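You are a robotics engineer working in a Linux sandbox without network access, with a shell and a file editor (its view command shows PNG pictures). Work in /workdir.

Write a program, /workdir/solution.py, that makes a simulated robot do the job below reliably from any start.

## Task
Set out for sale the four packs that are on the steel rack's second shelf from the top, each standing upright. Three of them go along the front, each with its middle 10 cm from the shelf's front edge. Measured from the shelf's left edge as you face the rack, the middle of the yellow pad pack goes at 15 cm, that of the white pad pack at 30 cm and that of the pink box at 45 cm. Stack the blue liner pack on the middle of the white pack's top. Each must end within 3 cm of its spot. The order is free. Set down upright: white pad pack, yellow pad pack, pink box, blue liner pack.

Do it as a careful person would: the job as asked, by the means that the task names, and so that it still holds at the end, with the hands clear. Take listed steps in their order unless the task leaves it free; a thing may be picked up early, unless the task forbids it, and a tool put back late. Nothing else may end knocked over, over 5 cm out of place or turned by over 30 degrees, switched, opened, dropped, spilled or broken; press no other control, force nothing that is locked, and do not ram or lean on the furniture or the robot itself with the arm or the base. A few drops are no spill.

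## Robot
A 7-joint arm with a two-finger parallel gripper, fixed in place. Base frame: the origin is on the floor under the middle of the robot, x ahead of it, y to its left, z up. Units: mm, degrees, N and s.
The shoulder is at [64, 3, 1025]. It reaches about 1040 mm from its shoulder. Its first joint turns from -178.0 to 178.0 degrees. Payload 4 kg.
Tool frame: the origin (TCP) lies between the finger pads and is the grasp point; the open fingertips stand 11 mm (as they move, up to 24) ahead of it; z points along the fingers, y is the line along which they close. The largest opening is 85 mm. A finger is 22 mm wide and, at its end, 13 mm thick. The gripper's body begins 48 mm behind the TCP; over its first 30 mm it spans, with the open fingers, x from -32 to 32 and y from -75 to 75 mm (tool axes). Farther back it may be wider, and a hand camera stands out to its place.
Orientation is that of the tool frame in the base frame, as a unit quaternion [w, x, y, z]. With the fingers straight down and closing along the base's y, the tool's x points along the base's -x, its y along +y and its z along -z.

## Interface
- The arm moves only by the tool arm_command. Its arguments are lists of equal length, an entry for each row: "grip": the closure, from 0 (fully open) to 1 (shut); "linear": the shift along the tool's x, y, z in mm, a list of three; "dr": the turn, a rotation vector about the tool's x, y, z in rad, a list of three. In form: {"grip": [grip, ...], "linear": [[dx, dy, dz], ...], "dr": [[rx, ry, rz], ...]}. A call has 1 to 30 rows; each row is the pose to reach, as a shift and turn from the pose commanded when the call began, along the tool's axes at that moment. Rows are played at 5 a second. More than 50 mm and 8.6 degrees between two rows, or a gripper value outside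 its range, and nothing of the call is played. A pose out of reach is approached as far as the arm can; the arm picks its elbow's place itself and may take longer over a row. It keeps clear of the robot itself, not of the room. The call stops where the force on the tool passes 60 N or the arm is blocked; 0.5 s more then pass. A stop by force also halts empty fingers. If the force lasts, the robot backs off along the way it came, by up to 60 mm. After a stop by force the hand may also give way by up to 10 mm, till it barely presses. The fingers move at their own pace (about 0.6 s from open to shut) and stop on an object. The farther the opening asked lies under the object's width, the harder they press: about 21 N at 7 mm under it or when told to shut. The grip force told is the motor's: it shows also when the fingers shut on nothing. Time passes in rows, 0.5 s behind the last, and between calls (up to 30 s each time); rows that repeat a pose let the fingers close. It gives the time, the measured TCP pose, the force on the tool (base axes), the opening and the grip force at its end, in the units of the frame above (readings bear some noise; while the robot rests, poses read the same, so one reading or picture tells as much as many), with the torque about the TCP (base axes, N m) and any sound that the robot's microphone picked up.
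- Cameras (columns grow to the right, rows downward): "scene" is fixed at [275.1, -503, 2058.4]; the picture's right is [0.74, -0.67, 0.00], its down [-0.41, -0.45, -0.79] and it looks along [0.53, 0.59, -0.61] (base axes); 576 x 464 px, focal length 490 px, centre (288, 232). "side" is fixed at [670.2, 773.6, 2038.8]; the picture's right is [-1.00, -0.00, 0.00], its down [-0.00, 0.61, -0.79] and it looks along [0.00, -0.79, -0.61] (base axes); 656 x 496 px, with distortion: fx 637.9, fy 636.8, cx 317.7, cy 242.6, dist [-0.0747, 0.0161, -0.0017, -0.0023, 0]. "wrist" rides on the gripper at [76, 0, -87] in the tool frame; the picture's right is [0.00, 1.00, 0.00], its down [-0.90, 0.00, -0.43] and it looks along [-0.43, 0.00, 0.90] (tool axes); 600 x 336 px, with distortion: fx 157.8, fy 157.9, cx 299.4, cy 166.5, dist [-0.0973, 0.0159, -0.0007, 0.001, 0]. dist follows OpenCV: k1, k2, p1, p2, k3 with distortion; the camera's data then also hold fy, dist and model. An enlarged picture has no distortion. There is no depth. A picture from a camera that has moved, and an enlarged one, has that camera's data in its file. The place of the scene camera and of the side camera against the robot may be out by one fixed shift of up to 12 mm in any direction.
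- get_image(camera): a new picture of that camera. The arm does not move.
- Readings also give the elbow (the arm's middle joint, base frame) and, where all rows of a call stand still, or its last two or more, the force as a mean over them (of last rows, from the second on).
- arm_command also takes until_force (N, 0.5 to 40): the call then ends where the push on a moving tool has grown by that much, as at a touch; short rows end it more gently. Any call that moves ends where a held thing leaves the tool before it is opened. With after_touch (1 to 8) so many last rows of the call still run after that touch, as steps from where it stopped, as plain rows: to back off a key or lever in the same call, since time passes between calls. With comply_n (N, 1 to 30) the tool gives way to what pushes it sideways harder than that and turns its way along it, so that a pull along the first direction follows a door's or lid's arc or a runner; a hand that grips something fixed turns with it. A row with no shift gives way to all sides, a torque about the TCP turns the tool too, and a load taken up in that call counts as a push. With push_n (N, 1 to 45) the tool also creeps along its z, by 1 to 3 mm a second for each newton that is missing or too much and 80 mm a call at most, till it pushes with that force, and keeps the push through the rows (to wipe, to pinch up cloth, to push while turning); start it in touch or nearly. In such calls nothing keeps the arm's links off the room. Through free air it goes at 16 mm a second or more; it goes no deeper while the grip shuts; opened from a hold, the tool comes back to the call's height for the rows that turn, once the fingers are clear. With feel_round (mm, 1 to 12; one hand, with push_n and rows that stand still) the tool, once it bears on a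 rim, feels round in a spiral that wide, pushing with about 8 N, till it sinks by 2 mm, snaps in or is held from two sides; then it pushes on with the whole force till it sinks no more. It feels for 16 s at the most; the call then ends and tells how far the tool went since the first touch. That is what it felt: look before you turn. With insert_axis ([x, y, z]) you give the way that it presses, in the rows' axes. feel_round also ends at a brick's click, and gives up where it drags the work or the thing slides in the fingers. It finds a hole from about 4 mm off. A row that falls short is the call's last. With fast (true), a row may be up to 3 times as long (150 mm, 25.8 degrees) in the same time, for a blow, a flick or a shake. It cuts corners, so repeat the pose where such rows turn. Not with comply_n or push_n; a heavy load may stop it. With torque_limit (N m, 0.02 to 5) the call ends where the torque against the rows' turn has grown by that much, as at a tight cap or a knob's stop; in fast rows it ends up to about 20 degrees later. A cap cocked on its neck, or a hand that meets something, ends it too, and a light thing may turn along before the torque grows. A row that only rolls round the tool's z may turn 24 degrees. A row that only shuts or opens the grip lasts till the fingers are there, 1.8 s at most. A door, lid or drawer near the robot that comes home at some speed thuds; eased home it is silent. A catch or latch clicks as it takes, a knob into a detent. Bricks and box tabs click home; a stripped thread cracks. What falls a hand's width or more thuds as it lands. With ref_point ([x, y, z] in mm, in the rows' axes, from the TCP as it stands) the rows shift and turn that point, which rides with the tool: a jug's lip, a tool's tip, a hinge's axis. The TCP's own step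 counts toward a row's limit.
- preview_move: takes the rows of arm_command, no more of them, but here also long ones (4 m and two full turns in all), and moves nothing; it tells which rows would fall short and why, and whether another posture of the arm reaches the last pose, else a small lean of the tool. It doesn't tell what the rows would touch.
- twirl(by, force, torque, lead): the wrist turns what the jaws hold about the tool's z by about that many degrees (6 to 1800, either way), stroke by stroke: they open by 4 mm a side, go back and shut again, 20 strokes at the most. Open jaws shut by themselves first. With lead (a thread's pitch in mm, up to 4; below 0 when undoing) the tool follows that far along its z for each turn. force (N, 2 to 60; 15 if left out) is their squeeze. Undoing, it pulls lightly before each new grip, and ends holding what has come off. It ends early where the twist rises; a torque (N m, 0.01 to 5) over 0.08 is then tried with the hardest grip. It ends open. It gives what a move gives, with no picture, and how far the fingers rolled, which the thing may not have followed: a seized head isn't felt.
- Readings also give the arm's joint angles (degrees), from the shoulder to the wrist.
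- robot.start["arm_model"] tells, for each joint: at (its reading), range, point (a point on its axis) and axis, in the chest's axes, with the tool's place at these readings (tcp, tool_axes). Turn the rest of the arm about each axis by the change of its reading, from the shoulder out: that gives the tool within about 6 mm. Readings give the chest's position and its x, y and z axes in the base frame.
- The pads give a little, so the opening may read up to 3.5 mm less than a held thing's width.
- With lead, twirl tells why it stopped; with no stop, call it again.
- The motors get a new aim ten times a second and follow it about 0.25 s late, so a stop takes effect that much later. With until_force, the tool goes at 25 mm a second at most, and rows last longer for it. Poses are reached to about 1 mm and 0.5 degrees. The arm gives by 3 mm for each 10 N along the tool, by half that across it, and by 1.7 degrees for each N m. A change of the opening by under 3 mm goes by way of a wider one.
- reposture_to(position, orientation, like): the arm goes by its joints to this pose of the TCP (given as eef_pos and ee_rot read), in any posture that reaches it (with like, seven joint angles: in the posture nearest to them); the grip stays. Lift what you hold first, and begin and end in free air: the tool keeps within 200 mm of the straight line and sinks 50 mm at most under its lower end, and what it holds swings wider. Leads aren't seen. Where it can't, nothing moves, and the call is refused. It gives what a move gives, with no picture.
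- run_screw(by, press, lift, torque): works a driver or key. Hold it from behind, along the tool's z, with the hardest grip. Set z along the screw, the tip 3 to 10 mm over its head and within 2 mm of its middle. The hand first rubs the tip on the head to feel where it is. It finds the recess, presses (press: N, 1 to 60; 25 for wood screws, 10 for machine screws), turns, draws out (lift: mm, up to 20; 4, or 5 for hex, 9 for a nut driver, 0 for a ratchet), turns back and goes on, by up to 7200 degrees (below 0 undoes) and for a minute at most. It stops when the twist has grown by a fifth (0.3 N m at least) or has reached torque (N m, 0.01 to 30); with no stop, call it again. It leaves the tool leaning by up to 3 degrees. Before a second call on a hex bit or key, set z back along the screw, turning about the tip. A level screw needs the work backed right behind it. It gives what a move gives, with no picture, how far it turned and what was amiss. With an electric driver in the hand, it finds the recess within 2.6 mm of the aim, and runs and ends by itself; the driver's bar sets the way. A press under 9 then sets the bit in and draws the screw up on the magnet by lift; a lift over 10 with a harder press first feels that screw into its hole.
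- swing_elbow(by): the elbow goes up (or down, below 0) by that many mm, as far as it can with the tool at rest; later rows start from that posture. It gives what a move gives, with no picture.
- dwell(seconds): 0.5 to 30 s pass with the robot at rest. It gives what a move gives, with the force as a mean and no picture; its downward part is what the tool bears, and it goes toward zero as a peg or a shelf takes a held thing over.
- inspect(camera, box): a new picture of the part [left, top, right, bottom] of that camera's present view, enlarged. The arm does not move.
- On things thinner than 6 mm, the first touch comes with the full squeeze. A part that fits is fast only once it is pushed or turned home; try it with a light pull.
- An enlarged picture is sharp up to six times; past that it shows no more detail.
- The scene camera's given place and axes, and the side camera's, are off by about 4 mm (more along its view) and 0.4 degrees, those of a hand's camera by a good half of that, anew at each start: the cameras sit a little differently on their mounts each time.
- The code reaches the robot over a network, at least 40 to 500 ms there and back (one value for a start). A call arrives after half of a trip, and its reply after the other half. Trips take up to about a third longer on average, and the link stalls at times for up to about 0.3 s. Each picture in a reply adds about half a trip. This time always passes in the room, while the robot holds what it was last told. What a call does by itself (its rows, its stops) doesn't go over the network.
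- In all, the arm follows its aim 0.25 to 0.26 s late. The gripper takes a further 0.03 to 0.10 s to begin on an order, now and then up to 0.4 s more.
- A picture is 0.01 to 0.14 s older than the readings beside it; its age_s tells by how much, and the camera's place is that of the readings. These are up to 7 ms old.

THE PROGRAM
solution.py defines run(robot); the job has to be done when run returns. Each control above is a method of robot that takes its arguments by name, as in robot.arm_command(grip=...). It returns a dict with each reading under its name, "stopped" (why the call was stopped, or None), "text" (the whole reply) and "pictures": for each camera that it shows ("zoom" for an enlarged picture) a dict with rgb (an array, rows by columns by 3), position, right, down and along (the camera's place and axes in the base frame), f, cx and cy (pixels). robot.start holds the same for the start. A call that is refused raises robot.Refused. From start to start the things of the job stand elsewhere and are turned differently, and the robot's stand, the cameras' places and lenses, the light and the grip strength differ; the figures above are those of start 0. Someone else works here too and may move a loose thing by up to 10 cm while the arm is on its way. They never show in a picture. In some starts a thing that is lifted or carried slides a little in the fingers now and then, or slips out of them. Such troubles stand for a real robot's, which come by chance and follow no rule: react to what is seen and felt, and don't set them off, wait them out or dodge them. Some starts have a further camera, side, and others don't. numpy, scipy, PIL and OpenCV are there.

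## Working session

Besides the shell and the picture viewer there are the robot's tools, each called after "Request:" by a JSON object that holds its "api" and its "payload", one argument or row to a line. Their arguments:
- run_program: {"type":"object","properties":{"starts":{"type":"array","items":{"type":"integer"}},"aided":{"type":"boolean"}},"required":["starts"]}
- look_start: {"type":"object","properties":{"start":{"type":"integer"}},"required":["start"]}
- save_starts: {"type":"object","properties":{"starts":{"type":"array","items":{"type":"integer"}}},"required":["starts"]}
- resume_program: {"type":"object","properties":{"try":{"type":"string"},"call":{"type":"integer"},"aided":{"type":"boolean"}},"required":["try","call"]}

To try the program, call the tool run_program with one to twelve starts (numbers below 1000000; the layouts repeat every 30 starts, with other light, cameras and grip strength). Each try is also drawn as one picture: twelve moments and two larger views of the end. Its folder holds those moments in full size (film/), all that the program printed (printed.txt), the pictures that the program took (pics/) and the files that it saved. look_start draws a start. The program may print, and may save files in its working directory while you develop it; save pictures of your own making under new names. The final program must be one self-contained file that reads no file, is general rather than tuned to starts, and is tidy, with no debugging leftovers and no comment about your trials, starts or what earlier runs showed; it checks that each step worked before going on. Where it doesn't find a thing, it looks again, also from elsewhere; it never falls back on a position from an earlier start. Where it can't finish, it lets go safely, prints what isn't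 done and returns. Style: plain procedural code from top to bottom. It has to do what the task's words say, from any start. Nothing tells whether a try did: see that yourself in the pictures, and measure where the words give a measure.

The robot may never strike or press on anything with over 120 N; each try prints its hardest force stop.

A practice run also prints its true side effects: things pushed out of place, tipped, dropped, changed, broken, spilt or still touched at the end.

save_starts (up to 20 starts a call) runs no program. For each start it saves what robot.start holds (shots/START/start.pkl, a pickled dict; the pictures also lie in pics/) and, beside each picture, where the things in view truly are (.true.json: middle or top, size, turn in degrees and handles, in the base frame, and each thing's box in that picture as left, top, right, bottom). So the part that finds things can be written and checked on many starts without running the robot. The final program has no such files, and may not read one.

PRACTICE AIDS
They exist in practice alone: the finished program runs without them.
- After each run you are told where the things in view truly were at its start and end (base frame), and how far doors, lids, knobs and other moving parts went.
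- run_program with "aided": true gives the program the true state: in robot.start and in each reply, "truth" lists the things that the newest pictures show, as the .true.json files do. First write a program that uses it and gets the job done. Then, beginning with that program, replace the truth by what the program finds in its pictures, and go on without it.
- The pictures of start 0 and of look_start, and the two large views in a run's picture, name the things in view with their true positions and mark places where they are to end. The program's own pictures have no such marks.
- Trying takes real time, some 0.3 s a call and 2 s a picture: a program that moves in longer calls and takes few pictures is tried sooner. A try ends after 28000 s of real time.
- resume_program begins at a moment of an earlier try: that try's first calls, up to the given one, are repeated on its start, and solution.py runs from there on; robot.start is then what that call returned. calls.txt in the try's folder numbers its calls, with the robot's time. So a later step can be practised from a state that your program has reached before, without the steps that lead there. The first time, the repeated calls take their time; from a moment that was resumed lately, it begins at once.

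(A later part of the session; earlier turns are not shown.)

```bash
cd /workdir/dev; cat p2a_rack.py p2b_packs.py
```

```text
# ---------------------------------------------------------------- seeing the rack

def camera_axes(picture):
    return np.array([picture["right"], picture["down"], picture["along"]])


def project(picture, points):
    """Pixels of base-frame points in an undistorted picture; far outside for points behind it."""
    local = (points - np.array(picture["position"])) @ camera_axes(picture).T
    pixels = local[..., :2] / np.maximum(local[..., 2:], 1e-3) * picture["f"]
    return np.where(local[..., 2:] > 20, pixels + [picture["cx"], picture["cy"]], -1e4)


def sample(image, pixels):
    """The image's values at the pixels, and zero outside it."""
    flat = np.clip(pixels, -1e4, 1e4).astype(np.float32).reshape(-1, pixels.shape[-2], 2)
    values = cv2.remap(image, flat, None, cv2.INTER_LINEAR, borderValue=0)
    return values.reshape(pixels.shape[:-1] + image.shape[2:])


def log_colour(picture):
    return np.log(picture["rgb"].astype(np.float32) + 12)


def edge_field(picture, blur):
    """How strongly and which way edges run at each pixel, as a vector of twice their angle."""
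    grey = cv2.GaussianBlur(log_colour(picture).mean(2), (0, 0), 0.8)
    gx, gy = (cv2.Sobel(grey, cv2.CV_32F, dx, 1 - dx, scale=1 / 8) for dx in (1, 0))
    field = np.dstack([gy * gy - gx * gx, -2 * gx * gy]) / (gx * gx + gy * gy + 1e-4)[..., None]
    return cv2.GaussianBlur(field, (0, 0), blur)


def line_points(lines, step):
    """Points along lines, each with a second one a little farther along."""
    ends = [np.linspace(a, b, int(np.linalg.norm(np.subtract(b, a)) / step) + 2) for a, b in lines]
    return np.concatenate([[e[:-1], e[:-1] + 0.1 * (e[1:] - e[:-1])] for e in ends], 1)


def edge_score(views, points, racks):
    """For poses of the rack, how well its lines fall on edges in the views."""
    racks = np.atleast_2d(racks)
    placed = points[:, None] @ turn_z(racks[:, 3]).swapaxes(1, 2) + racks[:, None, :3]
    total = 0
    for picture, field in views:
        here, onward = project(picture, placed)
        du, dv = np.moveaxis(onward - here, -1, 0)
        along, across = np.moveaxis(sample(field, here), -1, 0)
        length = np.hypot(du, dv) + 1e-6
        fit = (along * (du * du - dv * dv) + across * 2 * du * dv) / length ** 2
        depth = np.sum((racks[:, :3] - picture["position"]) * turn_z(racks[:, 3])[:, :, 0], 1)
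        total = total + (fit * np.sqrt(np.minimum(length, 2))).sum(1) * np.clip(depth / 70, 0, 1)
    return total


def racks_at(yaw, ahead, left):
    """Rack poses whose front left corner lies ahead and to the left along the rack's own axes."""
    yaw, ahead, left = (v.ravel() for v in np.meshgrid(yaw, ahead, left, indexing="ij"))
    corner = (turn_z(yaw) @ np.c_[ahead, left, LEVEL + 0 * yaw][..., None])[..., 0]
    return np.c_[corner, yaw]


def find_rack(picture):
    """The rack's pose from a fixed camera: first its beams, then its post and the shelf's seam."""
    views = [(picture, edge_field(picture, 1.5))]
    yaws, aheads = np.arange(-75, 75.1, 1), np.arange(200, 850, 5)
    beams = line_points([((0, -1000, z), (0, 800, z)) for z in BEAM_EDGES], 30)
    scores = np.array([edge_score(views, beams, racks_at(yaw, aheads, 0)) for yaw in yaws])
    peaks = np.argwhere(scores == cv2.dilate(scores, np.ones((5, 5))))
    peaks = peaks[np.argsort(-scores[tuple(peaks.T)])[:12]]
    lines, best = line_points(RACK_LINES, 15), []
    for i, j in peaks:
        racks = racks_at(yaws[i], aheads[j], np.arange(-400, 1000, 4))
        rack = racks[np.argmax(edge_score(views, lines, racks))]
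        best.append(climb(lambda racks: edge_score(views, lines, racks), rack, [4, 4, 0, 0.4]))
    return max(best, key=lambda found: found[1])


def climb(score, start, steps, rounds=5):
    """The nearest peak of a score that takes many candidates at once, and its height."""
    moves = np.unique(np.array(list(product((-1, 0, 1), repeat=len(start)))) * steps, axis=0)
    here, height = np.array(start, float), score(np.array([start], float))[0]
    for _ in range(rounds):
        for _ in range(12):
            scores = score(here + moves)
            if scores.max() <= height + 1e-9:
                break
            here, height = here + moves[np.argmax(scores)], scores.max()
        moves = moves / 2
    return here, height


def mount_error(start, pictures):
    """How far the hand's camera sits from its given place, in its own axes, from the open pads."""
    wrist = start["pictures"]["wrist"]
    outline = np.array([(-12, 42.6, -17), (-12, 42.6, 5), (-8, 42.6, 9), (10, 42.6, 9), (10, 50, 9), (10, 50, 1)])
    right = line_points(zip(outline, outline[1:]), 1)
    points = np.concatenate([right, right[::-1] * [1, -1, 1]], 1) @ measured_axes(start).T + start["eef_pos"]
    points = (points - wrist["position"]) @ camera_axes(wrist).T
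    greys = [cv2.GaussianBlur(log_colour(picture).mean(2), (0, 0), 0.7) for picture in pictures]

    def contrast(shifts):
        total = 0
        for picture, grey in zip(pictures, greys):
            seen = (points[:, None] - shifts[:, None]) @ camera_axes(picture) + picture["position"]
            here, onward = project(picture, seen)
            out = (onward - here)[..., ::-1] * [1, -1]
            out /= np.linalg.norm(out, axis=-1, keepdims=True)
            total = total + np.tanh(3 * (sample(grey, here + out) - sample(grey, here - out))).sum(1)
        return total

    shifts = np.array(list(product(np.arange(-9, 9.1, 1), np.arange(-9, 9.1, 1), range(-12, 13, 2))))
    return climb(contrast, shifts[np.argmax(contrast(shifts))], [0.5, 0.5, 1], 3)[0]


def refine_rack(rack, pictures):
    """The rack's pose made exact from the hand camera's pictures."""
    lines = line_points(RACK_LINES + [((20, -WIDTH, 0), (20, 0, 0))], 10)
    views = [(picture, edge_field(picture, 1.5)) for picture in pictures]
    for shifts, direction in ((np.arange(-45, 46, 2), 0), (np.arange(-45, 46, 2), 1)) * 2:
        racks = rack + shifts[:, None] * np.r_[turn_z(rack[3])[:, direction], 0]
        rack = racks[np.argmax(edge_score(views, lines, racks))]
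    return climb(lambda racks: edge_score(views, lines, racks), rack, [2, 2, 0, 0.25])


# ---------------------------------------------------------------- seeing the packs

def ramp(values, low, high):
    return np.clip((values - low) / (high - low), 0, 1)


def disc(radius):
    return cv2.getStructuringElement(cv2.MORPH_ELLIPSE, (2 * radius + 1, 2 * radius + 1))


def paint(mask, pixels):
    """Fill the convex hull of the pixels."""
    if np.abs(pixels).max() < 5000:
        cv2.fillConvexPoly(mask, cv2.convexHull(np.int32(16 * pixels)), 1, shift=4)


def hulls(image, least):
    """The convex hulls of an image's bright patches that have at least a given area."""
    mask = np.zeros(image.shape, np.float32)
    for outline in cv2.findContours(np.uint8(image > 0.5), cv2.RETR_EXTERNAL, cv2.CHAIN_APPROX_SIMPLE)[0]:
        if cv2.contourArea(outline) > least:
            paint(mask, outline)
    return mask


def hand_mask(s, picture):
    """The pixels that the open hand covers in a picture of its own camera."""
    mask, balls = np.zeros(picture["rgb"].shape[:2], np.uint8), hand_balls(85)
    place, axes = s.camera
    for ball in balls[balls[:, 2] > -100]:
        local = (ball[:3] + 1.1 * ball[3] * SPHERE - place) @ axes.T
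        paint(mask, project(picture, local @ camera_axes(picture) + picture["position"]))
    return mask > 0


def read_view(s, picture):
    """The camera in the shelf frame, with a map for each pack: 1 where it shows, -1 for bare ground."""
    view = {key: picture[key] for key in ("f", "cx", "cy")}
    view.update(zip(("right", "down", "along"), camera_axes(picture) @ turn_z(s.rack[3])))
    view["position"] = eye = to_shelf(s, picture["position"])
    v, u = np.indices(picture["rgb"].shape[:2])
    rays = np.dstack([u - view["cx"], v - view["cy"], view["f"] + 0 * u]) @ camera_axes(view)
    x, y = np.moveaxis(eye[:2] + rays[..., :2] * eye[2] / np.maximum(-rays[..., 2:], 1e-3), -1, 0)
    free = ~hand_mask(s, picture)
    shelf = free & (x > 0) & (x < 490) & (y < 0) & (y > -WIDTH)

    colour = cv2.GaussianBlur(log_colour(picture), (0, 0), 0.8)
    red, green, blue = np.moveaxis(colour, -1, 0)
    chroma = red - green + 1j * ((red + green) / 2 - blue)
    chroma -= np.median(chroma.real[shelf]) + 1j * np.median(chroma.imag[shelf])
    shows = {}
    for name, (hue, spread, strength) in COLOUR.items():
        off = np.abs(wrap(np.angle(chroma, deg=True) - hue))
        shows[name] = ramp(np.abs(chroma), 0.6 * strength, 1.4 * strength) * ramp(off, spread + 8, spread - 8)
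    above, least = np.float32(free & (x > 0)), (view["f"] / 12) ** 2
    bodies = [hulls(cv2.morphologyEx(np.float32(shown) * above, cv2.MORPH_OPEN, disc(2)), least) for shown in shows.values()]
    coloured = np.max(bodies, 0)

    # The white pack has the shelf's colour, but the shelf has no fine detail.
    grey = colour.mean(2)
    detail = cv2.GaussianBlur(np.abs(grey - cv2.GaussianBlur(grey, (0, 0), 1.4)), (0, 0), 1.2)
    plain = cv2.erode(np.float32(shelf & (x > 24) & (x < 470) & (np.abs(y + 697) > 8)) * (1 - coloured), disc(4))
    rough = np.float32(ramp(detail - np.median(detail[shelf]), 0.005, 0.013)) * plain
    rough = cv2.morphologyEx(rough, cv2.MORPH_CLOSE, disc(5))
    inside = hulls(cv2.morphologyEx(rough, cv2.MORPH_OPEN, disc(1)), least)
    rough = cv2.erode(np.maximum.reduce([rough, 0.75 * inside, 1 - plain]), disc(2)) * plain

    bare = above * (1 - coloured) * (1 - cv2.dilate(rough, disc(3)))
    view["maps"] = {name: np.float32(above * shown - bare * (1 - shown)) for name, shown in shows.items()}
    view["maps"]["white"] = 2 * rough - plain
    return view


def pack_shape(name):
    """Points on the convex parts of a pack, its body and its fins, from its foot."""
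    length, width, height = SIZE[name]
    corners = np.array(list(product((-1, 1), repeat=3)))
    half, rounding = np.array([length, width, height]) / 2, np.array(ROUNDING[name])
    octant = SPHERE[SPHERE.min(1) >= 0] * rounding + half - rounding
    fins = corners * [length / 2 + FIN[name], 1, 0.45 * height]
    return [part + [0, 0, height / 2] for part in ((corners[:, None] * octant).reshape(-1, 3), fins)]


def overlap(view, name, parts, pose):
    """The pack's map within its outline at a pose, and the whole outline's area."""
    pixels = [project(view, part @ turn_z(pose[3]).T + pose[:3]) for part in parts]
    low, high = np.int32(np.vstack(pixels).min(0)).clip(0), (np.int32(np.vstack(pixels).max(0)) + 2).clip(0)
    window = view["maps"][name][low[1]:high[1], low[0]:high[0]]
    mask = np.zeros(window.shape, np.float32)
    for part in pixels if window.size else []:
        paint(mask, part - low)
    return mask * window, cv2.contourArea(cv2.convexHull(np.float32(pixels[0])))


def agreement(view, name, pose):
    """How well the seen part of a pack's outline matches (-1 to 1), and which share of it is seen."""
    values, area = overlap(view, name, pack_shape(name), pose)
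    return values.sum() / (np.abs(values).sum() + 1), np.count_nonzero(np.abs(values) > 0.2) / (area + 1)


def fit_pack(view, name, guess):
    """The pose near a guess at which the pack's outline fits the view best, and its score."""
    parts, best = pack_shape(name), guess[[0, 1, 3]]
    for size in (10, 4):
        found = minimize(lambda p: -overlap(view, name, parts, np.insert(p, 2, guess[2]))[0].sum(), best,
                         method="Nelder-Mead", options=dict(
                             initial_simplex=best + size * np.vstack([np.eye(3), -np.ones(3) / 2]), xatol=0.3, fatol=5))
        best = found.x
    return np.array([best[0], best[1], guess[2], wrap(best[2], 180)]), -found.fun


def locate(view, name, level):
    """Search the whole shelf for a pack that stands at a level; its pose and its score."""
    x, y = (v.ravel() for v in np.meshgrid(np.arange(20, 480, 10), np.arange(-1000, 0, 10)))
    cloud = np.array(list(product((-28, -14, 0, 14, 28), (-24, 0, 24), (0.1, 0.37, 0.63, 0.9)))) * [1, 1, SIZE[name][2]]
    points = np.c_[x, y, level + 0 * x][:, None] + cloud
    votes = sample(cv2.blur(view["maps"][name], (5, 5)), project(view, points)).sum(1)
    near = votes >= votes.max() - 0.1 * abs(votes.max())
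    near &= np.hypot(x - x[votes.argmax()], y - y[votes.argmax()]) < 60
    fits = [fit_pack(view, name, np.array([x[near].mean(), y[near].mean(), level, heading]))
            for heading in (-60, -15, 30, 75)]
    return max(fits, key=lambda fit: fit[1])
```

```bash
cd /workdir/dev; cat p3_motion.py p4_plan.py
```

```text
# ---------------------------------------------------------------- moving

def move(s, poses, step=30, **options):
    """Go through tool poses in straight lines; returns why the arm stopped early, or None."""
    rows, last = [], tool_pose(s)
    for pose in np.atleast_2d(poses):
        change = pose - last
        count = max(np.linalg.norm(change[:3]) / step, np.linalg.norm(change[3:]) / (step / 6), 1)
        rows += list(np.linspace(last, pose, int(np.ceil(count)) + 1)[1:])
        last = pose
    rows = np.array(rows + [last])
    for first in range(0, len(rows), 30):
        part = rows[first:first + 30]
        place, axes = s.aim
        shifts = (to_base(s, part[:, :3]) - place) @ axes
        wanted = turn_z(s.rack[3]) @ tool_axes(part)
        turns = Rotation.from_matrix(axes.T @ wanted).as_rotvec()
        s.reading = s.robot.arm_command(grip=[s.grip] * len(part), linear=shifts.tolist(),
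                                        dr=turns.tolist(), **options)
        s.aim = to_base(s, part[-1, :3]), wanted[-1]
        if s.reading["stopped"] or np.linalg.norm(s.aim[0] - s.reading["eef_pos"]) > 6:
            s.aim = np.array(s.reading["eef_pos"]), measured_axes(s.reading)
            return s.reading["stopped"] or "the arm fell short"
    return None


def reposture(s, joints):
    place, axes = forward(s.arm, joints)[:2]
    quaternion = np.roll(Rotation.from_matrix(axes[0]).as_quat(), 1)
    try:
        s.reading = s.robot.reposture_to(position=place[0].tolist(), orientation=quaternion.tolist(),
                                         like=joints.tolist())
    except s.robot.Refused:
        return False
    s.aim = np.array(s.reading["eef_pos"]), measured_axes(s.reading)
    return not s.reading["stopped"]


def posture_gap(s, joints):
    """How far postures stay from the rack, the mast, the room's lower things and the arm itself."""
    tcp, axes, points, _ = forward(s.arm, joints)
    tcp, points, axes = to_shelf(s, tcp), to_shelf(s, points), turn_z(s.rack[3]).T @ axes
    hand = carried(hand_balls(85), tcp, axes)
    upper = link_balls(points[:, 1], points[:, 3], 52)
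    balls = np.concatenate([hand, upper, link_balls(points[:, 3], points[:, 5], 45)], 1)
    left = block((0, 0, -1400), (DEPTH, POST, 1000))
    shelf = block((0, -WIDTH, -1400), (DEPTH, 0, 0))
    packs = block((20, -WIDTH, 0), (DEPTH, 0, 110))
    rack = gaps(balls, fixed_blocks(s)[:3] + [left, shelf]).min(1)
    rack = np.minimum(rack, gaps(balls, [pack_block(*item) for item in s.packs.items()] or [packs]).min(1) + 15)
    own = np.linalg.norm(hand[:, ::4, None, :3] - upper[:, None, :, :3], axis=-1).min((1, 2)) - 70
    low = tcp[:, 2] + s.rack[2] - s.arm.shoulder[2] - 20
    return np.min([rack, gaps(balls, mast_blocks(s)).min(1) + 35, own, low], 0)


def elbow_drift(s, pose):
    return np.linalg.norm(to_shelf(s, s.reading["elbow"]) - elbows(s, pose[None])[0][0])


def unfold(s, pose):
    """Bring the arm by its joints from any posture to the working posture at a tool pose."""
    goal = posture_for(s, pose)
    scale = np.array([5, 8, 5, 7, 4, 5, 1.5])
    for attempt in range(10):
        start = np.array(s.reading["joint angles"], float)
        if attempt < 3 and posture_gap(s, start)[0] < 45:
            steps = s.random.normal(size=(1000, 7)) * [35, 50, 35, 35, 20, 20, 5] / scale
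            steps = np.clip(start + steps, *s.arm.limits.T) - start
            gain = sum(np.minimum(posture_gap(s, start + k * steps), 70) / k for k in (0.2, 0.5, 1))
            reposture(s, start + steps[np.argmax(gain - 0.3 * np.linalg.norm(steps * scale, axis=1))])
            continue
        share = s.random.uniform(-0.2, 1, (300, 1)).clip(0)
        spread = s.random.uniform(0.2, 1, (300, 1)) * s.random.integers(0, 2, (300, 7)) * 25
        samples = start + share * (goal - start) + spread * s.random.normal(size=(300, 7))
        samples[::3, 1::2] = s.random.uniform((-30, 75, 75), (10, 120, 110), (100, 3))  # arm drawn in
        way = find_way(start, goal, np.clip(samples, *s.arm.limits.T), scale,
                       lambda joints: posture_gap(s, joints), 50)
        if way is None:
            continue
        stops = [np.linspace(a, b, int(np.linalg.norm((b - a) * scale) / 260) + 2)[1:]
                 for a, b in zip(way, way[1:])]
        if all(reposture(s, joints) for joints in np.vstack(stops)) and elbow_drift(s, pose) < 150:
            return
    raise Trouble("the arm found no way to the front of the shelf")


def travel(s, goal, opening=85):
    """Take the empty hand to a tool pose, clear of the rack and the packs."""
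    blocks, balls, start = all_blocks(s), hand_balls(opening), tool_pose(s)
    samples = np.array([backed(end, back) + [0, 0, up, 0, 0] for end in (start, goal)
                        for back in (0, 40, 90, 150, 220) for up in (0, 50, 110, 170) if back + up])
    for _ in range(4):
        way = find_way(start, goal, samples, np.array([1, 1, 1, 3, 3]),
                       lambda poses: room(s, poses, balls, blocks), 25)
        if way is not None:
            stopped = move(s, way[1:])
            if stopped:
                raise Trouble(f"the hand was stopped on its way: {stopped}")
            return
        samples = start + s.random.choice([0, 0, 0.5, 1, 1], (60, 1)) * (goal - start)
        samples += s.random.uniform(0, 1, (60, 1)) * s.random.uniform(
            (-200, -100, -30, -25, -20), (40, 100, 180, 25, 10), (60, 5))
    raise Trouble("there is no clear way for the hand")


def look_pose(s, x, y, slant=0):
    """A tool pose from which the hand's camera sees a place on the shelf well."""
    heading, back, height, pitch = np.array(list(product(
        range(-50, 51, 10), (140, 170, 200, 240, 290), (150, 175), (0, 8, 15, 22))), float).T
    poses = np.c_[x - back * np.cos(np.radians(heading)), y - back * np.sin(np.radians(heading)),
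                  height + 60 * np.any([pose[2] > 50 for pose in s.packs.values()]), heading, pitch]
    spare = room(s, poses, hand_balls(85), all_blocks(s))
    ahead = to_base(s, elbows(s, poses)[1])[:, 0] - s.arm.shoulder[0]
    cost = (0.4 * np.abs(heading - slant) + 0.2 * np.abs(back - 175) - 0.2 * height - 0.6 * pitch
            + 2 * np.maximum(40 - spare, 0) + 0.15 * np.maximum(100 - ahead, 0))
    return poses[np.argmin(cost)]


def hover(s, pose):
    """Go to a pose above the packs; by the joints if the hand cannot, or if the elbow has drifted."""
    try:
        travel(s, pose)
        drifted = elbow_drift(s, pose) > 55
    except Trouble:
        drifted = True
    if drifted:
        unfold(s, pose)


# ---------------------------------------------------------------- planning

def grasp_places(name):
    """Grasps on a pack's near end as x, z, pitch and cost: the deepest for each pitch, and a short one."""
    length, _, height = SIZE[name]
    hand, grasps = hand_balls(85), []
    for pitch in (8, 15, 22, 30, 40):
        lowest = gaps(carried(hand, np.zeros((1, 3)), tool_axes(np.array([[0, 0, 0, 0, pitch]]))),
                      [block((-500, -500, -500), (500, 500, 0))])[0, 0]
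        z = max(13 - lowest, 0.6 * height)
        poses = np.array([[x, 0, z, 0, pitch] for x in np.arange(0, -length / 2, -1)])
        gap = gaps(carried(hand, poses[:, :3], tool_axes(poses)), [pack_block(name, np.zeros(4))])[:, 0]
        if z < height - 17:
            grasps.append([*poses[np.argmax(gap > (4 if FIN[name] else 9)), ::2], 0.3 * abs(pitch - 24)])
    return np.array(grasps + [[20 - length / 2, *grasps[0][1:3], 50]])


def pack_balls(name):
    """A pack's sides as balls, from its foot."""
    length, width, height = SIZE[name]
    radius = 12 + ROUNDING[name] / 4
    along = np.linspace(-1, 1, 5) * (length / 2 + FIN[name] - radius + 2)
    across = np.array([-1, 1]) * (width / 2 - radius + 2)
    return np.array(list(product(along, across, (radius, height / 2, height - radius), [radius])))


def between(ways, count):
    """Evenly spread poses on each leg of some ways."""
    share = np.linspace(0, 1, count, endpoint=False)[:, None]
    legs = ways[:, :-1, None] * (1 - share) + ways[:, 1:, None] * share
    return np.concatenate([legs.reshape(len(ways), -1, ways.shape[-1]), ways[:, -1:]], 1)


def swept(s, poses, opening):
    """The balls of hand and forearm along each row of tool poses, and the least reach left."""
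    flat = poses.reshape(-1, 5)
    elbow, wrist, reach = elbows(s, flat)
    balls = [carried(hand_balls(opening), flat[:, :3], tool_axes(flat)), link_balls(elbow, wrist, 50)]
    return np.concatenate(balls, 1).reshape(len(poses), -1, 4), reach.reshape(len(poses), -1).min(1)


def price(gap, least, blocked=3 * BLOCKED):
    """A small cost for passing close, and a large one for coming nearer than the least gap."""
    return 0.03 * (least + 20 - gap).clip(0, 20) ** 2 + np.where(gap < least, blocked + 5 * (least - gap), 0)


def pack_prices(moves, name, pose):
    """What a pack at a pose adds to the cost of each of the moves."""
    key = name, pose.tobytes()
    if key not in moves.prices:
        moves.prices[key] = price(gaps(moves.balls, [pack_block(name, pose)])[:, 0], 4, BLOCKED)
    return moves.prices[key]


def transfers(s, name, start, end, headings):
    """The ways to carry a pack low over the shelf from a pose to a place, with their costs."""
    skew = {"yellow": [0], "white": [0, -5, 5]}.get(name, [0, -10, 10])
    facing = [h for h in start[3] + np.array([-180, 0, 180]) if abs(h) < 105]
    x, z, pitch, awkward, picked, skew, put = np.array(
        [(*grasp, *rest) for grasp in s.grasps[name] for rest in product(facing, skew, headings)]).T
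    offsets = np.c_[x, 0 * x, z][..., None]
    pick = np.c_[start[:3] + (turn_z(picked) @ offsets)[..., 0], picked + skew, pitch]
    place = np.c_[end[:3] + (turn_z(put) @ offsets)[..., 0], put, pitch]

    # Between two levels the pack goes up or down right beside the pack that bears it.
    lift, rise = np.array([0, 0, LIFT, 0, 0]), end[2] - start[2]
    middle = [pick + k * (place - pick) for k in (1 / 3, 2 / 3)]
    if abs(rise) > 30:
        high = (place if rise > 0 else pick) + [0, 115 * np.sign((start[1] - end[1]) * rise + 1e-6), 0, 0, 0]
        middle = [high - [0, 0, abs(rise), 0, 0], high][::int(np.sign(rise))]
    carry = np.stack([pick, *middle, place], 1) + lift
    ends = np.stack([backed(pick, STAND_OFF), pick, place, backed(place, STAND_OFF)], 1)

    held = between(carry, 4 if abs(rise) > 30 else 3)
    open_hand, reach = swept(s, np.concatenate([between(ends[:, :2], 2), between(ends[:, 2:], 2)], 1), 85)
    shut_hand, more = swept(s, held, SIZE[name][1])
    turns = turn_z(held[..., 3])
    feet = held[..., :3] - (turns @ offsets[:, None])[..., 0]
    load = carried(pack_balls(name), feet.reshape(-1, 3), turns.reshape(-1, 3, 3)).reshape(len(x), -1, 4)
    balls = np.concatenate([open_hand, shut_hand, load], 1).round().astype(np.int16, "F")
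    cost = (60 + 0.03 * np.linalg.norm(end[:2] - start[:2]) + 1.5 * np.abs(skew) + awkward
            + 0.6 * np.abs(put - headings[0]) + price(np.minimum(reach, more), 0)
            + price(gaps(balls, fixed_blocks(s)), 8).sum(1))
    return SimpleNamespace(name=name, kind="carry", balls=balls, cost=cost, prices={},
                           ways=np.concatenate([ends[:, :2], carry, ends[:, 2:]], 1),
                           ends=np.c_[np.tile(end[:3], (len(x), 1)), put])


def pushes(s, name, start):
    """The ways to turn or shift a pack with the shut fingertips, with their costs.

    The rounded packs would roll over if pushed from the side, so they are pushed on an end."""
    length, width, _ = SIZE[name]
    spots = [(i * length / 2, 0, -i * np.cos(a), np.sin(a)) for i in (-1, 1) for a in (0, -0.3, 0.3)]
    if not FIN[name]:
        spots += [(i * (length / 2 - 14), j * width / 2, 0, -j) for i in (-1, 1) for j in (-1, 1)]
    ways, tracks, costs = [], [], []
    for (x, y, nx, ny), distance in product(spots, (15, 28, 42, 58, 76)):
        spin = np.degrees((x * ny - y * nx) / (0.3 * np.hypot(length, width)) ** 2)
        track = [start]
        for _ in range(4):
            shift = turn_z(track[-1][3] + spin * distance / 8) @ [nx, ny, 0]
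            track.append(track[-1] + np.r_[shift, spin] * distance / 4)
        track = np.array(track)
        inward = turn_z(track[:, 3]) @ ([0, ny, 0] if y else [np.sign(nx), 0, 0])
        tips = track[:, :3] + turn_z(track[:, 3]) @ [x, y, 0] - 14 * inward
        tips = np.vstack([tips[0] - 30 * inward[0], tips, tips[-1] - 22 * inward[-1]])
        for heading, (pitch, z) in product(range(-70, 71, 10), ((16, 46), (22, 40), (30, 33))):
            slant = np.degrees(np.arccos((inward @ turn_z(heading)[:, 0]).clip(-1, 1))).max()
            if slant < (45 if y else 88) and not (y and z > 40) and abs(spin * distance) < 75:
                ways.append(backed(np.c_[tips + [0, 0, z], np.full((len(tips), 2), (heading, pitch))], 14))
                tracks.append(track)
                costs.append(60 + z + 0.4 * slant + 0.3 * distance + 60 * bool(y) + 60 * (name in ("white", "yellow")))
    ways, tracks = np.array(ways), np.array(tracks)
    hand, reach = swept(s, ways, 0)
    load = carried(pack_balls(name), tracks[:, 1:, :3].reshape(-1, 3), turn_z(tracks[:, 1:, 3].ravel()))
    load = load.reshape(len(ways), -1, 4) + [0, 0, LIFT, -6]
    balls = np.concatenate([hand, load], 1).round().astype(np.int16, "F")
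    cost = costs + price(reach, 0) + price(gaps(balls, fixed_blocks(s)), 8).sum(1) + price(tracks[:, -1, 0] - 60, 0)
    return SimpleNamespace(name=name, kind="push", balls=balls, cost=cost, prices={}, ways=ways, ends=tracks[:, -1])


def goal_of(packs, name):
    if name != "blue":
        return np.array([*SPOT[name], 0, 0], float)
    white = packs["white"] if in_place(packs, "white") else goal_of(packs, "white")
    return white + [0, 0, SIZE["white"][2], 0]


def in_place(packs, name, tolerance=16):
    if name == "blue" and not in_place(packs, "white", tolerance):
        return False
    return np.linalg.norm((packs[name] - goal_of(packs, name))[:3]) < tolerance


def cached(s, make, name, *arrays):
    key = make, name, np.concatenate(arrays).tobytes()
    if key not in s.moves:
        s.moves[key] = make(s, name, *arrays)
    return s.moves[key]


def to_spot(s, name, start, goal):
    return transfers(s, name, start, goal, goal[3] + np.array([0, -1, 1]) * (10 if name == "blue" else 20))


def costs_among(packs, moves):
    return moves.cost + sum(pack_prices(moves, *item) for item in packs.items() if item[0] != moves.name)


def routes(s, packs, name):
    """A pack's carries to its spot, each with the cost of the push that it needs first."""
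    goal = goal_of(packs, name)
    direct = cached(s, to_spot, name, packs[name], goal)
    found = [(0, direct)]
    if direct.cost.min() > BLOCKED and packs[name] is s.packs[name] and packs[name][2] == 0:
        moves = cached(s, pushes, name, packs[name])
        costs = costs_among(packs, moves)
        for end in np.unique(moves.ends[moves.cost < BLOCKED], axis=0):
            later = cached(s, to_spot, name, end, goal)
            if later.cost.min() < BLOCKED:
                found.append((costs[np.all(moves.ends == end, 1)].min() + 150, later))
    return sorted(found, key=lambda route: route[0] + route[1].cost.min())[:3]


def outlook(s, packs):
    """The cost of taking the packs to their spots in the best order, with what is in their way."""
    goals = {name: goal_of(packs, name) for name in packs if not in_place(packs, name)}
    ways = {name: routes(s, packs, name) for name in goals}

    @cache
    def cost(name, placed):
        scene = {**packs, **{other: goals[other] for other in placed}}
        return min(first + costs_among(scene, moves).min() for first, moves in ways[name])

    return min(sum(cost(name, frozenset(order[:k])) for k, name in enumerate(order))
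               for order in permutations(goals) if "white" not in goals or order.index("white") < order.index("blue"))


def choices(packs, moves):
    """The cheapest clear move for each distinct outcome."""
    cost, best = costs_among(packs, moves), {}
    for k in np.argsort(cost)[:np.sum(cost < BLOCKED)]:
        best.setdefault(tuple(moves.ends[k]), SimpleNamespace(
            name=moves.name, kind=moves.kind, cost=cost[k], way=moves.ways[k], end=moves.ends[k],
            before=packs, after={**packs, moves.name: moves.ends[k]}))
    return list(best.values())


def next_steps(s, packs):
    """Moves worth trying: a pack to its spot, and the parking and pushing that help a hindered one."""
    now, steps = outlook(s, packs), []
    for name, pose in packs.items():
        if name == "white" and packs["blue"][2] > 0:
            continue
        if not in_place(packs, name) and (name != "blue" or in_place(packs, "white")):
            steps += choices(packs, cached(s, to_spot, name, pose, goal_of(packs, name)))[:1]
        if now < BLOCKED:
            continue
        ends = [np.array([*park, 0.0, 0]) for park in PARKS if np.linalg.norm(pose[:3] - [*park, 0]) > 30]
        ends = sorted(((outlook(s, {**packs, name: end}), end) for end in ends), key=lambda park: park[0])
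        parked = (choices(packs, cached(s, transfers, name, pose, end, np.array([0, -25, 25])))
                  for left, end in ends if left < now - 100)
        pushable = pose[2] == 0 and tuple(pose[:2]) not in PARKS and not in_place(packs, name)
        for helpers in (chain(*islice(filter(None, parked), 4)),
                        choices(packs, cached(s, pushes, name, pose)) if pushable else []):
            rated = [(outlook(s, step.after), step) for step in helpers]
            rated.sort(key=lambda pair: pair[0] + pair[1].cost)
            steps += [step for left, step in rated if left < now - 30][:2]
    return steps


def make_plan(s):
    """Search best first for moves that set all the packs out; failing that, for those that get nearest."""
    s.moves, seen = {}, set()
    nearest = SimpleNamespace(steps=[], packs=dict(s.packs), spent=0, left=outlook(s, s.packs))
    queue = [nearest]
    while queue and nearest.left > 0 and len(seen) < 60:
        queue.sort(key=lambda node: -node.spent - 1.2 * node.left)
        node = queue.pop()
        key = np.round(np.array(list(node.packs.values())) / 12).astype(int).tobytes()
        if key in seen:
            continue
        seen.add(key)
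        nearest = min(nearest, node, key=lambda node: node.left)
        for step in next_steps(s, node.packs):
            queue.append(SimpleNamespace(steps=node.steps + [step], packs=step.after,
                                         spent=node.spent + step.cost, left=outlook(s, step.after)))
    s.moves = {}
    return nearest.steps
```

```bash
cd /workdir/dev; cat p5_run.py watch.py devtools.py ed.py; ls; ls ../runs
```

```text
# ---------------------------------------------------------------- looking

def photograph(s, box):
    picture = s.robot.inspect(camera="wrist", box=box)["pictures"]["zoom"]
    return dict(picture, position=picture["position"] + s.mount_error @ camera_axes(picture))


def alike(pose, other):
    return np.linalg.norm((pose - other)[:3]) < 14 and abs(wrap(pose[3] - other[3], 180)) < 14


def has_moved(view, name, known, pose, score):
    """Whether a view speaks against a pack's known pose, and for the pose that fits it best."""
    match, share = agreement(view, name, known)
    if match < 0.3 and share > 0.4:
        return True
    match, share = agreement(view, name, pose)
    return (match > 0.8 and share > 0.65 and np.linalg.norm((pose - known)[:3]) > 15
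            and overlap(view, name, pack_shape(name), known)[0].sum() < 0.85 * score)


def see(s, focus=None, box=NEAR_VIEW):
    """Measure one pack from a new picture; others that are not as they were come into doubt.

    A measurement counts once it is borne out by what was expected or by an earlier sighting."""
    view = read_view(s, photograph(s, box))
    for name in SIZE:
        pose, score = max((locate(view, name, level) for level in LEVELS[name]), key=lambda fit: fit[1])
        match, share = agreement(view, name, pose)
        clear = match > 0.75 and share > 0.45 and np.linalg.norm(pose[:3] - view["position"]) < 480
        if name == focus and clear and any(alike(pose, earlier) for earlier in s.sightings[name]):
            expect(s, name, pose)
            s.doubt.discard(name)
            continue
        if name != focus and name not in s.doubt:
            if s.alarms[name] >= 2 or not has_moved(view, name, s.packs[name], pose, score):
                continue
            s.alarms[name] += 1
        s.doubt.add(name)
        if match > 0.5 and share > 0.4:
            s.packs[name] = pose
            s.sightings[name].append(pose)


def expect(s, name, pose):
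    s.packs[name], s.sightings[name] = pose, [pose]


def clear_doubts(s):
    """Look at each doubtful pack from close by, and from elsewhere if that does not settle it."""
    looks = dict.fromkeys(SIZE, 0)
    while s.doubt:
        name = min(s.doubt, key=lambda name: (looks[name], list(SIZE).index(name)))
        looks[name] += 1
        if looks[name] > 8:
            raise Trouble("not found standing upright: " + ", ".join(sorted(s.doubt)))
        if name in s.packs and looks[name] % 3:
            hover(s, look_pose(s, *s.packs[name][:2] - [30, 0], 0 if looks[name] == 1 else 25 * (-1) ** looks[name]))
            see(s, name)
        else:
            hover(s, look_pose(s, 60, s.random.uniform(-750, -200)))
            see(s, box=WIDE_VIEW)


def get_ready(robot):
    """Find the rack, bring the hand before the shelf, and measure the rack and the hand's camera."""
    start, wrist = robot.start, robot.start["pictures"]["wrist"]
    s = SimpleNamespace(robot=robot, reading=start, arm=read_arm(start), random=np.random.default_rng(0),
                        aim=(np.array(start["eef_pos"]), measured_axes(start)), grip=0, mount_error=np.zeros(3),
                        packs={}, sightings={name: [] for name in SIZE}, doubt=set(SIZE),
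                        alarms=dict.fromkeys(SIZE, 0),
                        grasps={name: grasp_places(name) for name in SIZE})
    s.rack = find_rack(start["pictures"]["scene"])[0]
    unfold(s, look_pose(s, 20, -450))
    pictures = []
    for y in (-450, -250):
        travel(s, look_pose(s, 70, y))
        pictures += [photograph(s, box) for box in (WIDE_VIEW, [150, 60, 450, 225])]
    s.mount_error = mount_error(start, pictures[1::2])
    for picture in pictures:
        picture["position"] = picture["position"] + s.mount_error @ camera_axes(picture)
    s.rack = refine_rack(s.rack, pictures)[0]
    place = wrist["position"] + s.mount_error @ camera_axes(wrist) - start["eef_pos"]
    s.camera = place @ measured_axes(start), camera_axes(wrist) @ measured_axes(start)
    return s


# ---------------------------------------------------------------- handling the packs

def open_to(s, width):
    s.grip = 1 - width / 85
    s.reading = s.robot.arm_command(grip=[s.grip] * 2, linear=[[0, 0, 0]] * 2, dr=[[0, 0, 0]] * 2)


def holds(s):
    return s.reading["grasp_force"] > 2


def approach(s, step):
    """Go to where the hand waits before a step, and look; the step made exact, or None."""
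    for attempt in range(4):
        if attempt == 0:
            hover(s, look_pose(s, *s.packs[step.name][:2] - [30, 0]))
        else:
            travel(s, step.way[0] if step.kind == "carry" else backed(step.way[0], 45))
        see(s, None if attempt and step.kind == "push" else step.name)
        if s.doubt:
            return None
        start = s.packs[step.name]
        moves = pushes(s, step.name, start) if step.kind == "push" else transfers(s, step.name, start, step.end, step.end[3:])
        moves.cost = moves.cost + 0.5 * np.abs(moves.ways - step.way).max(1).sum(1)
        again = choices(s.packs, moves)
        if not again:
            return None
        shift, step = np.abs(again[0].way[0] - step.way[0]).max(), again[0]
        if attempt and shift < 12:
            return step
    return None


def set_down(s, place):
    """Lower the held pack till it stands."""
    if not move(s, place + [0, 0, 4, 0, 0], step=2, until_force=5):
        move(s, place - [0, 0, 10, 0, 0], step=1, until_force=3)


def carry(s, step):
    """Grasp a pack, carry it along the step's way, set it down and draw the hand back."""
    before, pick, *path, place, _ = step.way
    move(s, before, step=10)
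    if move(s, pick, step=8, until_force=6):
        move(s, before, step=10)
        raise Trouble(f"the fingers met something at the {step.name} pack")
    open_to(s, SIZE[step.name][1] - SQUEEZE[step.name])
    stopped = move(s, path, step=15) if holds(s) else "the grasp missed"
    if holds(s):
        if stopped:
            leg = np.linalg.norm(between(np.array([path]), 10)[0] - tool_pose(s), axis=1).argmin() // 10
            move(s, path[leg::-1], step=10)
        set_down(s, pick if stopped else place)
    elif not stopped:
        stopped = "it slipped out"
    here = tool_pose(s)
    expect(s, step.name, np.r_[here[:2], 0, here[3]] if stopped else step.end)
    open_to(s, 85)
    move(s, backed(here, STAND_OFF), step=10)
    if stopped:
        raise Trouble(f"the {step.name} pack did not arrive: {stopped}")


def push(s, step):
    """Turn or shift a pack with the shut fingertips."""
    open_to(s, 0)
    stopped = move(s, step.way[:-1], step=5, until_force=6)
    move(s, backed(tool_pose(s), 15) + (step.way[-1] - step.way[-2]), step=10)
    expect(s, step.name, step.end)
    travel(s, look_pose(s, *step.end[:2] - [30, 0]), opening=0)
    open_to(s, 85)
    if stopped:
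        raise Trouble(f"the push on the {step.name} pack was stopped: {stopped}")


def undone(s):
    return [name for name in SIZE if name in s.doubt or "white" in s.doubt and name == "blue"
            or not in_place(s.packs, name)]


def work(s):
    """Look, plan and move a pack, until a last look finds all four on their spots."""
    see(s, box=WIDE_VIEW)
    plan = []
    for _ in range(30):
        clear_doubts(s)
        if not undone(s):
            s.doubt = set(SIZE)
            clear_doubts(s)
            if not undone(s):
                return
        if not plan or not all(alike(s.packs[name], pose) for name, pose in plan[0].before.items()):
            plan = make_plan(s)
        if not plan:
            raise Trouble("no clear move is left")
        name = plan[0].name
        try:
            step = approach(s, plan.pop(0))
            if step is None:
                plan = []
                continue
            (carry if step.kind == "carry" else push)(s, step)
        except Trouble as trouble:
            print(f"Trying again, as {trouble}.")
        s.alarms = dict.fromkeys(SIZE, 0)
        see(s, name)


def run(robot):
    s = get_ready(robot)
    try:
        work(s)
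    except Trouble as trouble:
        print(f"Giving up, as {trouble}.")
    hover(s, look_pose(s, 20, -300))
    print("Not on its spot: " + ", ".join(undone(s)) if undone(s) else "All four packs are set out.")
# practice wrapper: logs truth beside the vision; the program's logic does not use it
import pickle,zlib
from devtools import true_packs,get_rack
LOG=[];EV=open('events.txt','w');W=SimpleNamespace(truth={},rack=None,last={},n=0)
np.set_printoptions(precision=0,suppress=True,linewidth=200)
def ev(*a): print(*a,file=EV,flush=True)
def _tp(things):
    P=true_packs(things,W.rack)
    if 'white' in P:
        h=P['white'][3]; P['white'][:2]-=(6 if P['white'][4]>=0 else 4)*np.array([np.cos(np.radians(h)),np.sin(np.radians(h))])
    return P
_photo=photograph
def photograph(s,box):
    g=s.robot.inspect(camera='wrist',box=box); pic=g['pictures']['zoom']
    pic=dict(pic,position=pic['position']+s.mount_error@camera_axes(pic))
    if W.rack is None and 'truth' in s.robot.start: W.rack=get_rack(s.robot.start)
    W.truth=_tp(g['truth']) if g.get('truth') else {}
    W.pic=pic; W.n+=1
    return pic
_see=see
def see(s,focus=None,box=NEAR_VIEW):
    before={k:v.copy() for k,v in s.packs.items()}
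    r=_see(s,focus,box)
    out=[]
    for n,t in W.truth.items():
        if n in W.last and np.abs(W.last[n]-t).max()>2.5: out.append(f'[{n} now {t}]')
        W.last[n]=t
        if n in s.packs:
            d=s.packs[n]-t[:4]; d[3]=wrap(d[3],180)
            out.append(f"{n[0]}{d[[0,1,3]]}{'Z!' if abs(d[2])>20 else ''}{'' if n not in before or np.any(before[n]!=s.packs[n]) else 'k'}")
    if not W.truth: out=[f'{n[0]}{p}' for n,p in s.packs.items()]
    ev(f' see#{W.n} t={s.reading["clock"]:.0f}',focus,'at',tool_pose(s),'doubt',sorted(s.doubt),' '.join(out))
    pickle.dump(dict(pic=W.pic,truth=W.truth,rack=s.rack,camera=s.camera,focus=focus,before=before,tool=tool_pose(s)),open(f'see{W.n:03d}.pkl','wb'))
    return r
_carry=carry
def carry(s,step):
    ev('CARRY',step.name,s.packs[step.name],'->',step.end,'cost',round(step.cost),'pick',step.way[1]); print('carry',step.name[0],step.end[[0,1,3]],end='; ')
    return _carry(s,step)
_push=push
def push(s,step):
    ev('PUSH',step.name,s.packs[step.name],'->',step.end,'cost',round(step.cost),'from',step.way[1],'to',step.way[-2]); print('push',step.name[0],step.end[[0,1,3]],end='; ')
    return _push(s,step)
_move=move
def move(s,poses,step=30,**o):
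    r=_move(s,poses,step,**o); g=s.reading; p=tool_pose(s)
    if r or o or g['grip_width']<80:
        ev('   move',o,'at',p,'w',g['grip_width'],g['grasp_force'],'F',g['contact_force'],'q',np.array(g['joint angles']),'elb',to_shelf(s,g['elbow'])-elbows(s,p[None])[0][0],r,g.get('sound') or '')
    return r
_open=open_to
def open_to(s,width):
    _open(s,width); g=s.reading; ev('   grip',width,'->',g['grip_width'],g['grasp_force'],'F',g['contact_force'],g['stopped'],g.get('sound') or '')
_rep=reposture
def reposture(s,j):
    q0=np.array(s.reading['joint angles']); r=_rep(s,j)
    if s.packs or not r: ev('   reposture',q0,'->',j,r,tool_pose(s),'t',s.reading['clock'])
    return r
_plan=make_plan
def make_plan(s):
    p=_plan(s)
    ev('PLAN',' '.join(f"{x.name[0]}{'' if in_place(x.after,x.name) else ':'+x.kind[0]+str(x.end[[0,1,3]])}({x.cost:.0f})" for x in p)); return p
import sys,pickle,time; sys.path.insert(0,'/workdir/dev')
import numpy as np
KEY={'white pad pack':'white','yellow pad pack':'yellow','pink tampon box':'pink','blue liner pack':'blue'}
def source(parts):
    return ''.join(open(f'/workdir/dev/{p}.py').read() for p in parts)
def true_rack(things):
    for t in things:
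        if 'left panel' in t['name']:
            a=t['yaw']+90; c,s=np.cos(np.radians(a)),np.sin(np.radians(a))
            o=np.array(t['top'])-np.array([[c,-s,0],[s,c,0],[0,0,1]])@np.array([258,-355,0]); return np.r_[o,a]
def true_packs(things,rack):
    out={}; a=rack[3]; c,s=np.cos(np.radians(a)),np.sin(np.radians(a)); R=np.array([[c,-s,0],[s,c,0],[0,0,1]])
    for t in things:
        if t['name'] in KEY:
            p=(np.array(t['centre'])-rack[:3])@R; p[2]=t['foot_top_z'][0]-rack[2] if 'foot_top_z' in t else p[2]-dict(white=47,yellow=54,pink=50,blue=41)[KEY[t['name']]]
            yaw=t.get('yaw')
            if yaw is None:
                C=np.array(t['corners']); d=max([C[0]+C[1]-C[2]-C[3],C[0]+C[3]-C[2]-C[1]],key=lambda d:np.hypot(*d[:2])); yaw=np.degrees(np.arctan2(d[1],d[0]))
                p[2]=t['top_z']-rack[2]-dict(white=94,yellow=107,pink=100,blue=81)[KEY[t['name']]]
            out[KEY[t['name']]]=np.r_[p,(yaw-a+90)%180-90,t.get('tilt',-1)]
    return out
def get_rack(st):
    r=true_rack(st['truth'])
    if r is None:   # start 4: panel not listed
        t=[x for x in st['truth'] if x['name']=='upper tea carton flap']
        r=np.r_[np.array(t[0]['centre'][:2])-[121,-533],1377,0] if t else np.array([600,300,1377,0.])
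    return r
def dataset(g,runs=('007',),pick=None):
    """yields start, s, list of (view, picture, truth)"""
    import glob
    from common import load
    from types import SimpleNamespace
    for r in runs:
      for f in sorted(glob.glob(f'/workdir/runs/{r}_start*/log.pkl')):
        i=int(f.split('start')[1].split('/')[0]); D=pickle.load(open(f,'rb')); st=load(i%30)
        w=st['pictures']['wrist']; R=g['measured_axes'](st)
        e=g['mount_error'](st,[L['pic'] for L in D['log'][1:6:2]]) if 'mount' not in D else D['mount']
        s=SimpleNamespace(rack=D['rack'],camera=((w['position']+e@g['camera_axes'](w)-np.array(st['eef_pos']))@R,g['camera_axes'](w)@R))
        out=[]
        for L in D['log']:
            pic=dict(L['pic'],position=L['pic']['position']+e@g['camera_axes'](L['pic']))
            out.append((g['read_view'](s,pic),pic,true_packs(L['truth'],D['rack'])))
        yield i,s,out
def sub(f,a,b,cnt=1):
    f=f'/workdir/dev/{f}.py'; t=open(f).read(); assert a in t,(f,a); open(f,'w').write(t.replace(a,b,cnt))
def cut(f,start,end,new):
    f=f'/workdir/dev/{f}.py'; t=open(f).read(); i=t.index(start); j=t.index(end,i) if end else len(t); open(f,'w').write(t[:i]+new+t[j:])
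__pycache__
common.py
devtools.py
ed.py
kin.py
mount.pkl
p0_head.py
p1_geometry.py
p2a_rack.py
p2b_packs.py
p3_motion.py
p4_plan.py
p5_run.py
rect.py
t_all.py
t_cal.py
t_col.py
t_cue.py
t_dbg.py
t_f.py
t_lay.py
t_loc.py
t_maps.py
t_mont.py
t_null.py
t_plan.py
t_post.py
t_prof.py
t_q.py
t_rack.py
t_rack2.py
t_ref.py
t_see.py
t_shape.py
t_travel.py
t_unfold.py
t_w.py
watch.py
002_start2
003_start1
004_start1
005_start1
006_start16
006_start6
007_start0
007_start10
007_start12
007_start14
007_start16
007_start18
007_start2
007_start3
007_start5
007_start7
007_start8
007_start9
008_start10
008_start3
009_start10
010_start10
010_start3
011_start12
011_start19
011_start6
012_start13
012_start14
012_start18
012_start5
012_start6
012_start7
```

```bash
cd /workdir/dev; cat t_unfold.py common.py t_all.py t_see.py t_plan.py; cat ../runs/012_start18/events.txt; cat ../runs/012_start18/calls.txt; cat ../runs/012_start18/printed.txt | tail -20; ls ../runs/012_start18
```

```text
from devtools import *
import common
exec(source(['p0_head','p1_geometry','p3_motion']))
np.set_printoptions(precision=0,suppress=True,linewidth=170)
class Fake:
    class Refused(Exception): pass
    def reposture_to(self,position,orientation,like):
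        self.n.append(np.array(like)); return {'eef_pos':position,'ee_rot':orientation,'joint angles':like,'stopped':None}
for i in range(20):
    st=common.load(i); rack=true_rack(common.truth(i))
    if rack is None: rack=np.array([600,300,1377,0.])
    r=Fake(); r.n=[]
    s=SimpleNamespace(robot=r,arm=read_arm(st),rack=rack,reading=st,random=np.random.default_rng(0))
    s.packs={}; pose=look_pose(s,80,-400); print(pose,end=''); t0=time.time(); g=posture_for(s,pose)
    print(i,'dist' in st['pictures']['scene'],posture_gap(s,np.array([st['joint angles'],g])),g,end=' ')
    try: unfold(s,pose)
    except Trouble as e: print(e,end='')
    print(len(r.n),posture_gap(s,np.array(r.n)) if r.n else '',round(time.time()-t0,1))
import pickle,json,cv2,numpy as np,glob,os
def load(i): return pickle.load(open(f'/workdir/shots/{i}/start.pkl','rb'))
def truth(i): return json.load(open(f'/workdir/shots/{i}/pics/000_scene.true.json'))['things']
def Rz(a):
    c,s=np.cos(a),np.sin(a); return np.array([[c,-s,0],[s,c,0],[0,0,1]])
def rack_true(things):
    for t in things:
        if 'left panel' in t['name']:
            a=np.radians(t['yaw']+90); R=Rz(a)
            o=np.array(t['top'])-R@np.array([258,-355,0]); return o,a
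    return None
def proj(c,P):
    P=np.asarray(P,float)-np.asarray(c['position'])
    z=P@np.asarray(c['along']);x=P@np.asarray(c['right'])/z;y=P@np.asarray(c['down'])/z
    if 'dist' in c and c['dist'] is not None:
        k1,k2,p1,p2,k3=c['dist'];r=x*x+y*y;g=1+k1*r+k2*r*r+k3*r**3
        x,y=x*g+2*p1*x*y+p2*(r+2*x*x),y*g+p1*(r+2*y*y)+2*p2*x*y
    return np.stack([c['f']*x+c['cx'],c.get('fy',c['f'])*y+c['cy']],-1)
def ray(c,uv):
    uv=np.asarray(uv,float).reshape(-1,1,2)
    K=np.array([[c['f'],0,c['cx']],[0,c.get('fy',c['f']),c['cy']],[0,0,1]])
    n=cv2.undistortPointsIter(uv,K,np.asarray(c.get('dist',np.zeros(5)),float),None,None,(3,50,1e-8))[:,0]
    return n[:,:1]*np.asarray(c['right'])+n[:,1:]*np.asarray(c['down'])+np.asarray(c['along'])
# vision statistics over logged views: python t_all.py name runglob...
import sys,glob; sys.path.insert(0,'/workdir/dev')
from devtools import *
exec(source(['p0_head','p1_geometry','p2a_rack','p2b_packs']))
np.set_printoptions(precision=1,suppress=True,linewidth=190)
names=sys.argv[1].split(','); E={}
files=[f for g in sys.argv[2:] for f in sorted(glob.glob(f'runs/{g}/see*.pkl'))]
for f in files:
    D=pickle.load(open(f,'rb')); name=D['focus']
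    if name not in names or name not in D['truth']: continue
    t=D['truth'][name]
    if t[4]>8: continue
    s=SimpleNamespace(rack=D['rack'],camera=D['camera']); v=read_view(s,D['pic'])
    pose=max((locate(v,name,l) for l in LEVELS[name]),key=lambda f:f[1])[0]
    d=pose-t[:4]; d[3]=wrap(d[3],180); d[:3]=d[:3]@turn_z(t[3]); m,sh=agreement(v,name,pose)
    if agreement(v,name,t[:4])[1]<0.5: continue
    E.setdefault((name,'high' if D['tool'][2]-t[2]>130 else 'low'),[]).append(np.r_[d[[0,1,3]],100*m,100*sh])
    if abs(d[0])>7 or abs(d[1])>4.5 or abs(d[2])>20 or abs(d[3])>7 or m<.6: print(f[5:-4].replace('/see',':')+':'+name,d,round(m,2),round(sh,2))
for k,v in E.items():
    v=np.array(v); print(k,len(v),'mean',v.mean(0),'sd',v.std(0),'max',np.abs(v[:,:3]).max(0),'min',v[:,3:].min(0))
import sys; sys.path.insert(0,'/workdir/dev')
from devtools import *
exec(source(['p0_head','p1_geometry','p2a_rack','p2b_packs']))
np.set_printoptions(precision=1,suppress=True,linewidth=190)
rows=[]
for a in sys.argv[1:]:
    r,n,name=a.split(':'); D=pickle.load(open(f'runs/{r}/see{int(n):03d}.pkl','rb'))
    s=SimpleNamespace(rack=D['rack'],camera=D['camera']); v=read_view(s,D['pic'])
    pose=max((locate(v,name,l) for l in LEVELS[name]),key=lambda f:f[1])[0]
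    t=D['truth'].get(name,np.zeros(5))
    print(a,pose,t,np.round(agreement(v,name,pose),2),np.round(agreement(v,name,t[:4]),2))
    im=np.ascontiguousarray(D['pic']['rgb'][...,::-1]); m=np.repeat((127+127*v['maps'][name]).astype(np.uint8)[...,None],3,2)
    for p,c in ((t,(0,255,0)),(pose,(0,0,255))):
        h=cv2.convexHull(np.int32(project(v,pack_shape(name)[0]@turn_z(p[3]).T+p[:3]).round())); cv2.polylines(m,[h],True,c,1)
    rows.append(cv2.resize(np.vstack([im,m]),(600,672)))
while len(rows)%3: rows.append(0*rows[0])
cv2.imwrite('pics/mont.png',np.vstack([np.hstack(rows[k:k+3]) for k in range(0,len(rows),3)]))
import sys,resource; sys.path.insert(0,'/workdir/dev')
from devtools import *
from common import load,truth
exec(source(['p0_head','p1_geometry','p4_plan']))
np.set_printoptions(precision=0,suppress=True,linewidth=190)
G={n:grasp_places(n) for n in SIZE}
_ns=next_steps; N=[0]
def next_steps(s,p): N[0]+=1; return _ns(s,p)
def layout(i):
    st=load(i%20); tr=truth(i%20); rack=get_rack(dict(truth=tr)); P={k:v[:4].copy() for k,v in true_packs(tr,rack).items()}
    P['white'][0]-=6
    for p in P.values(): p[3]=wrap(p[3],180); p[2]=0
    r=np.random.default_rng(i)
    while i>=20:
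        P={'white':[r.uniform(100,170),r.uniform(-230,-50),0,0],'yellow':[r.uniform(73,135),r.uniform(-465,-428),0,0],'pink':[r.uniform(74,146),r.uniform(-645,-549),0,r.uniform(-90,90)],'blue':[r.uniform(223,278),r.uniform(-573,-501),0,r.uniform(-90,90)]}
        P={k:np.array(v,float) for k,v in P.items()}
        if i>=100:
            n=r.choice(list(P)); a=r.uniform(0,7); P[n]+=[*r.uniform(40,100)*np.array([np.cos(a),np.sin(a)]),0,r.uniform(-20,20)]
            if P[n][0]<70 or P[n][1]>-50: continue
        if min(gaps(carried(pack_balls(a),P[a][None,:3],turn_z(P[a][3])[None]),[pack_block(b,P[b])])[0,0] for a,b in permutations(P,2))>20: break
    return SimpleNamespace(rack=rack,arm=read_arm(st),packs=P,grasps=G)
if __name__=='__main__':
  for i in [int(a) for a in sys.argv[1:]]:
    s=layout(i); t0=time.time(); N[0]=0; plan=make_plan(s)
    ok=plan and all(in_place(plan[-1].after,n) for n in SIZE)
    out=[f"{x.name[0]}{'' if in_place(x.after,x.name) else ':'+x.kind[0]+str(x.end[[0,1,3]].round().astype(int).tolist()).replace(' ','')}({x.cost:.0f})" for x in plan]
    print(i,f'{time.time()-t0:.0f}s n={N[0]} {resource.getrusage(0).ru_maxrss//1000}MB','' if ok else 'FAIL '+str(to_shelf(s,s.arm.shoulder))+str({k[0]:v for k,v in s.packs.items()}).replace('array',''),' '.join(out),flush=True)
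1 5.3 s reposture_to
Traceback (most recent call last):
  File "<string>", line 1073, in run
  File "<string>", line 950, in get_ready
  File "<string>", line 599, in unfold
<run_path>.Trouble: the arm found no way to the front of the shelf
calls.txt
events.txt
film
film.png
pics
printed.txt
solution.py
```

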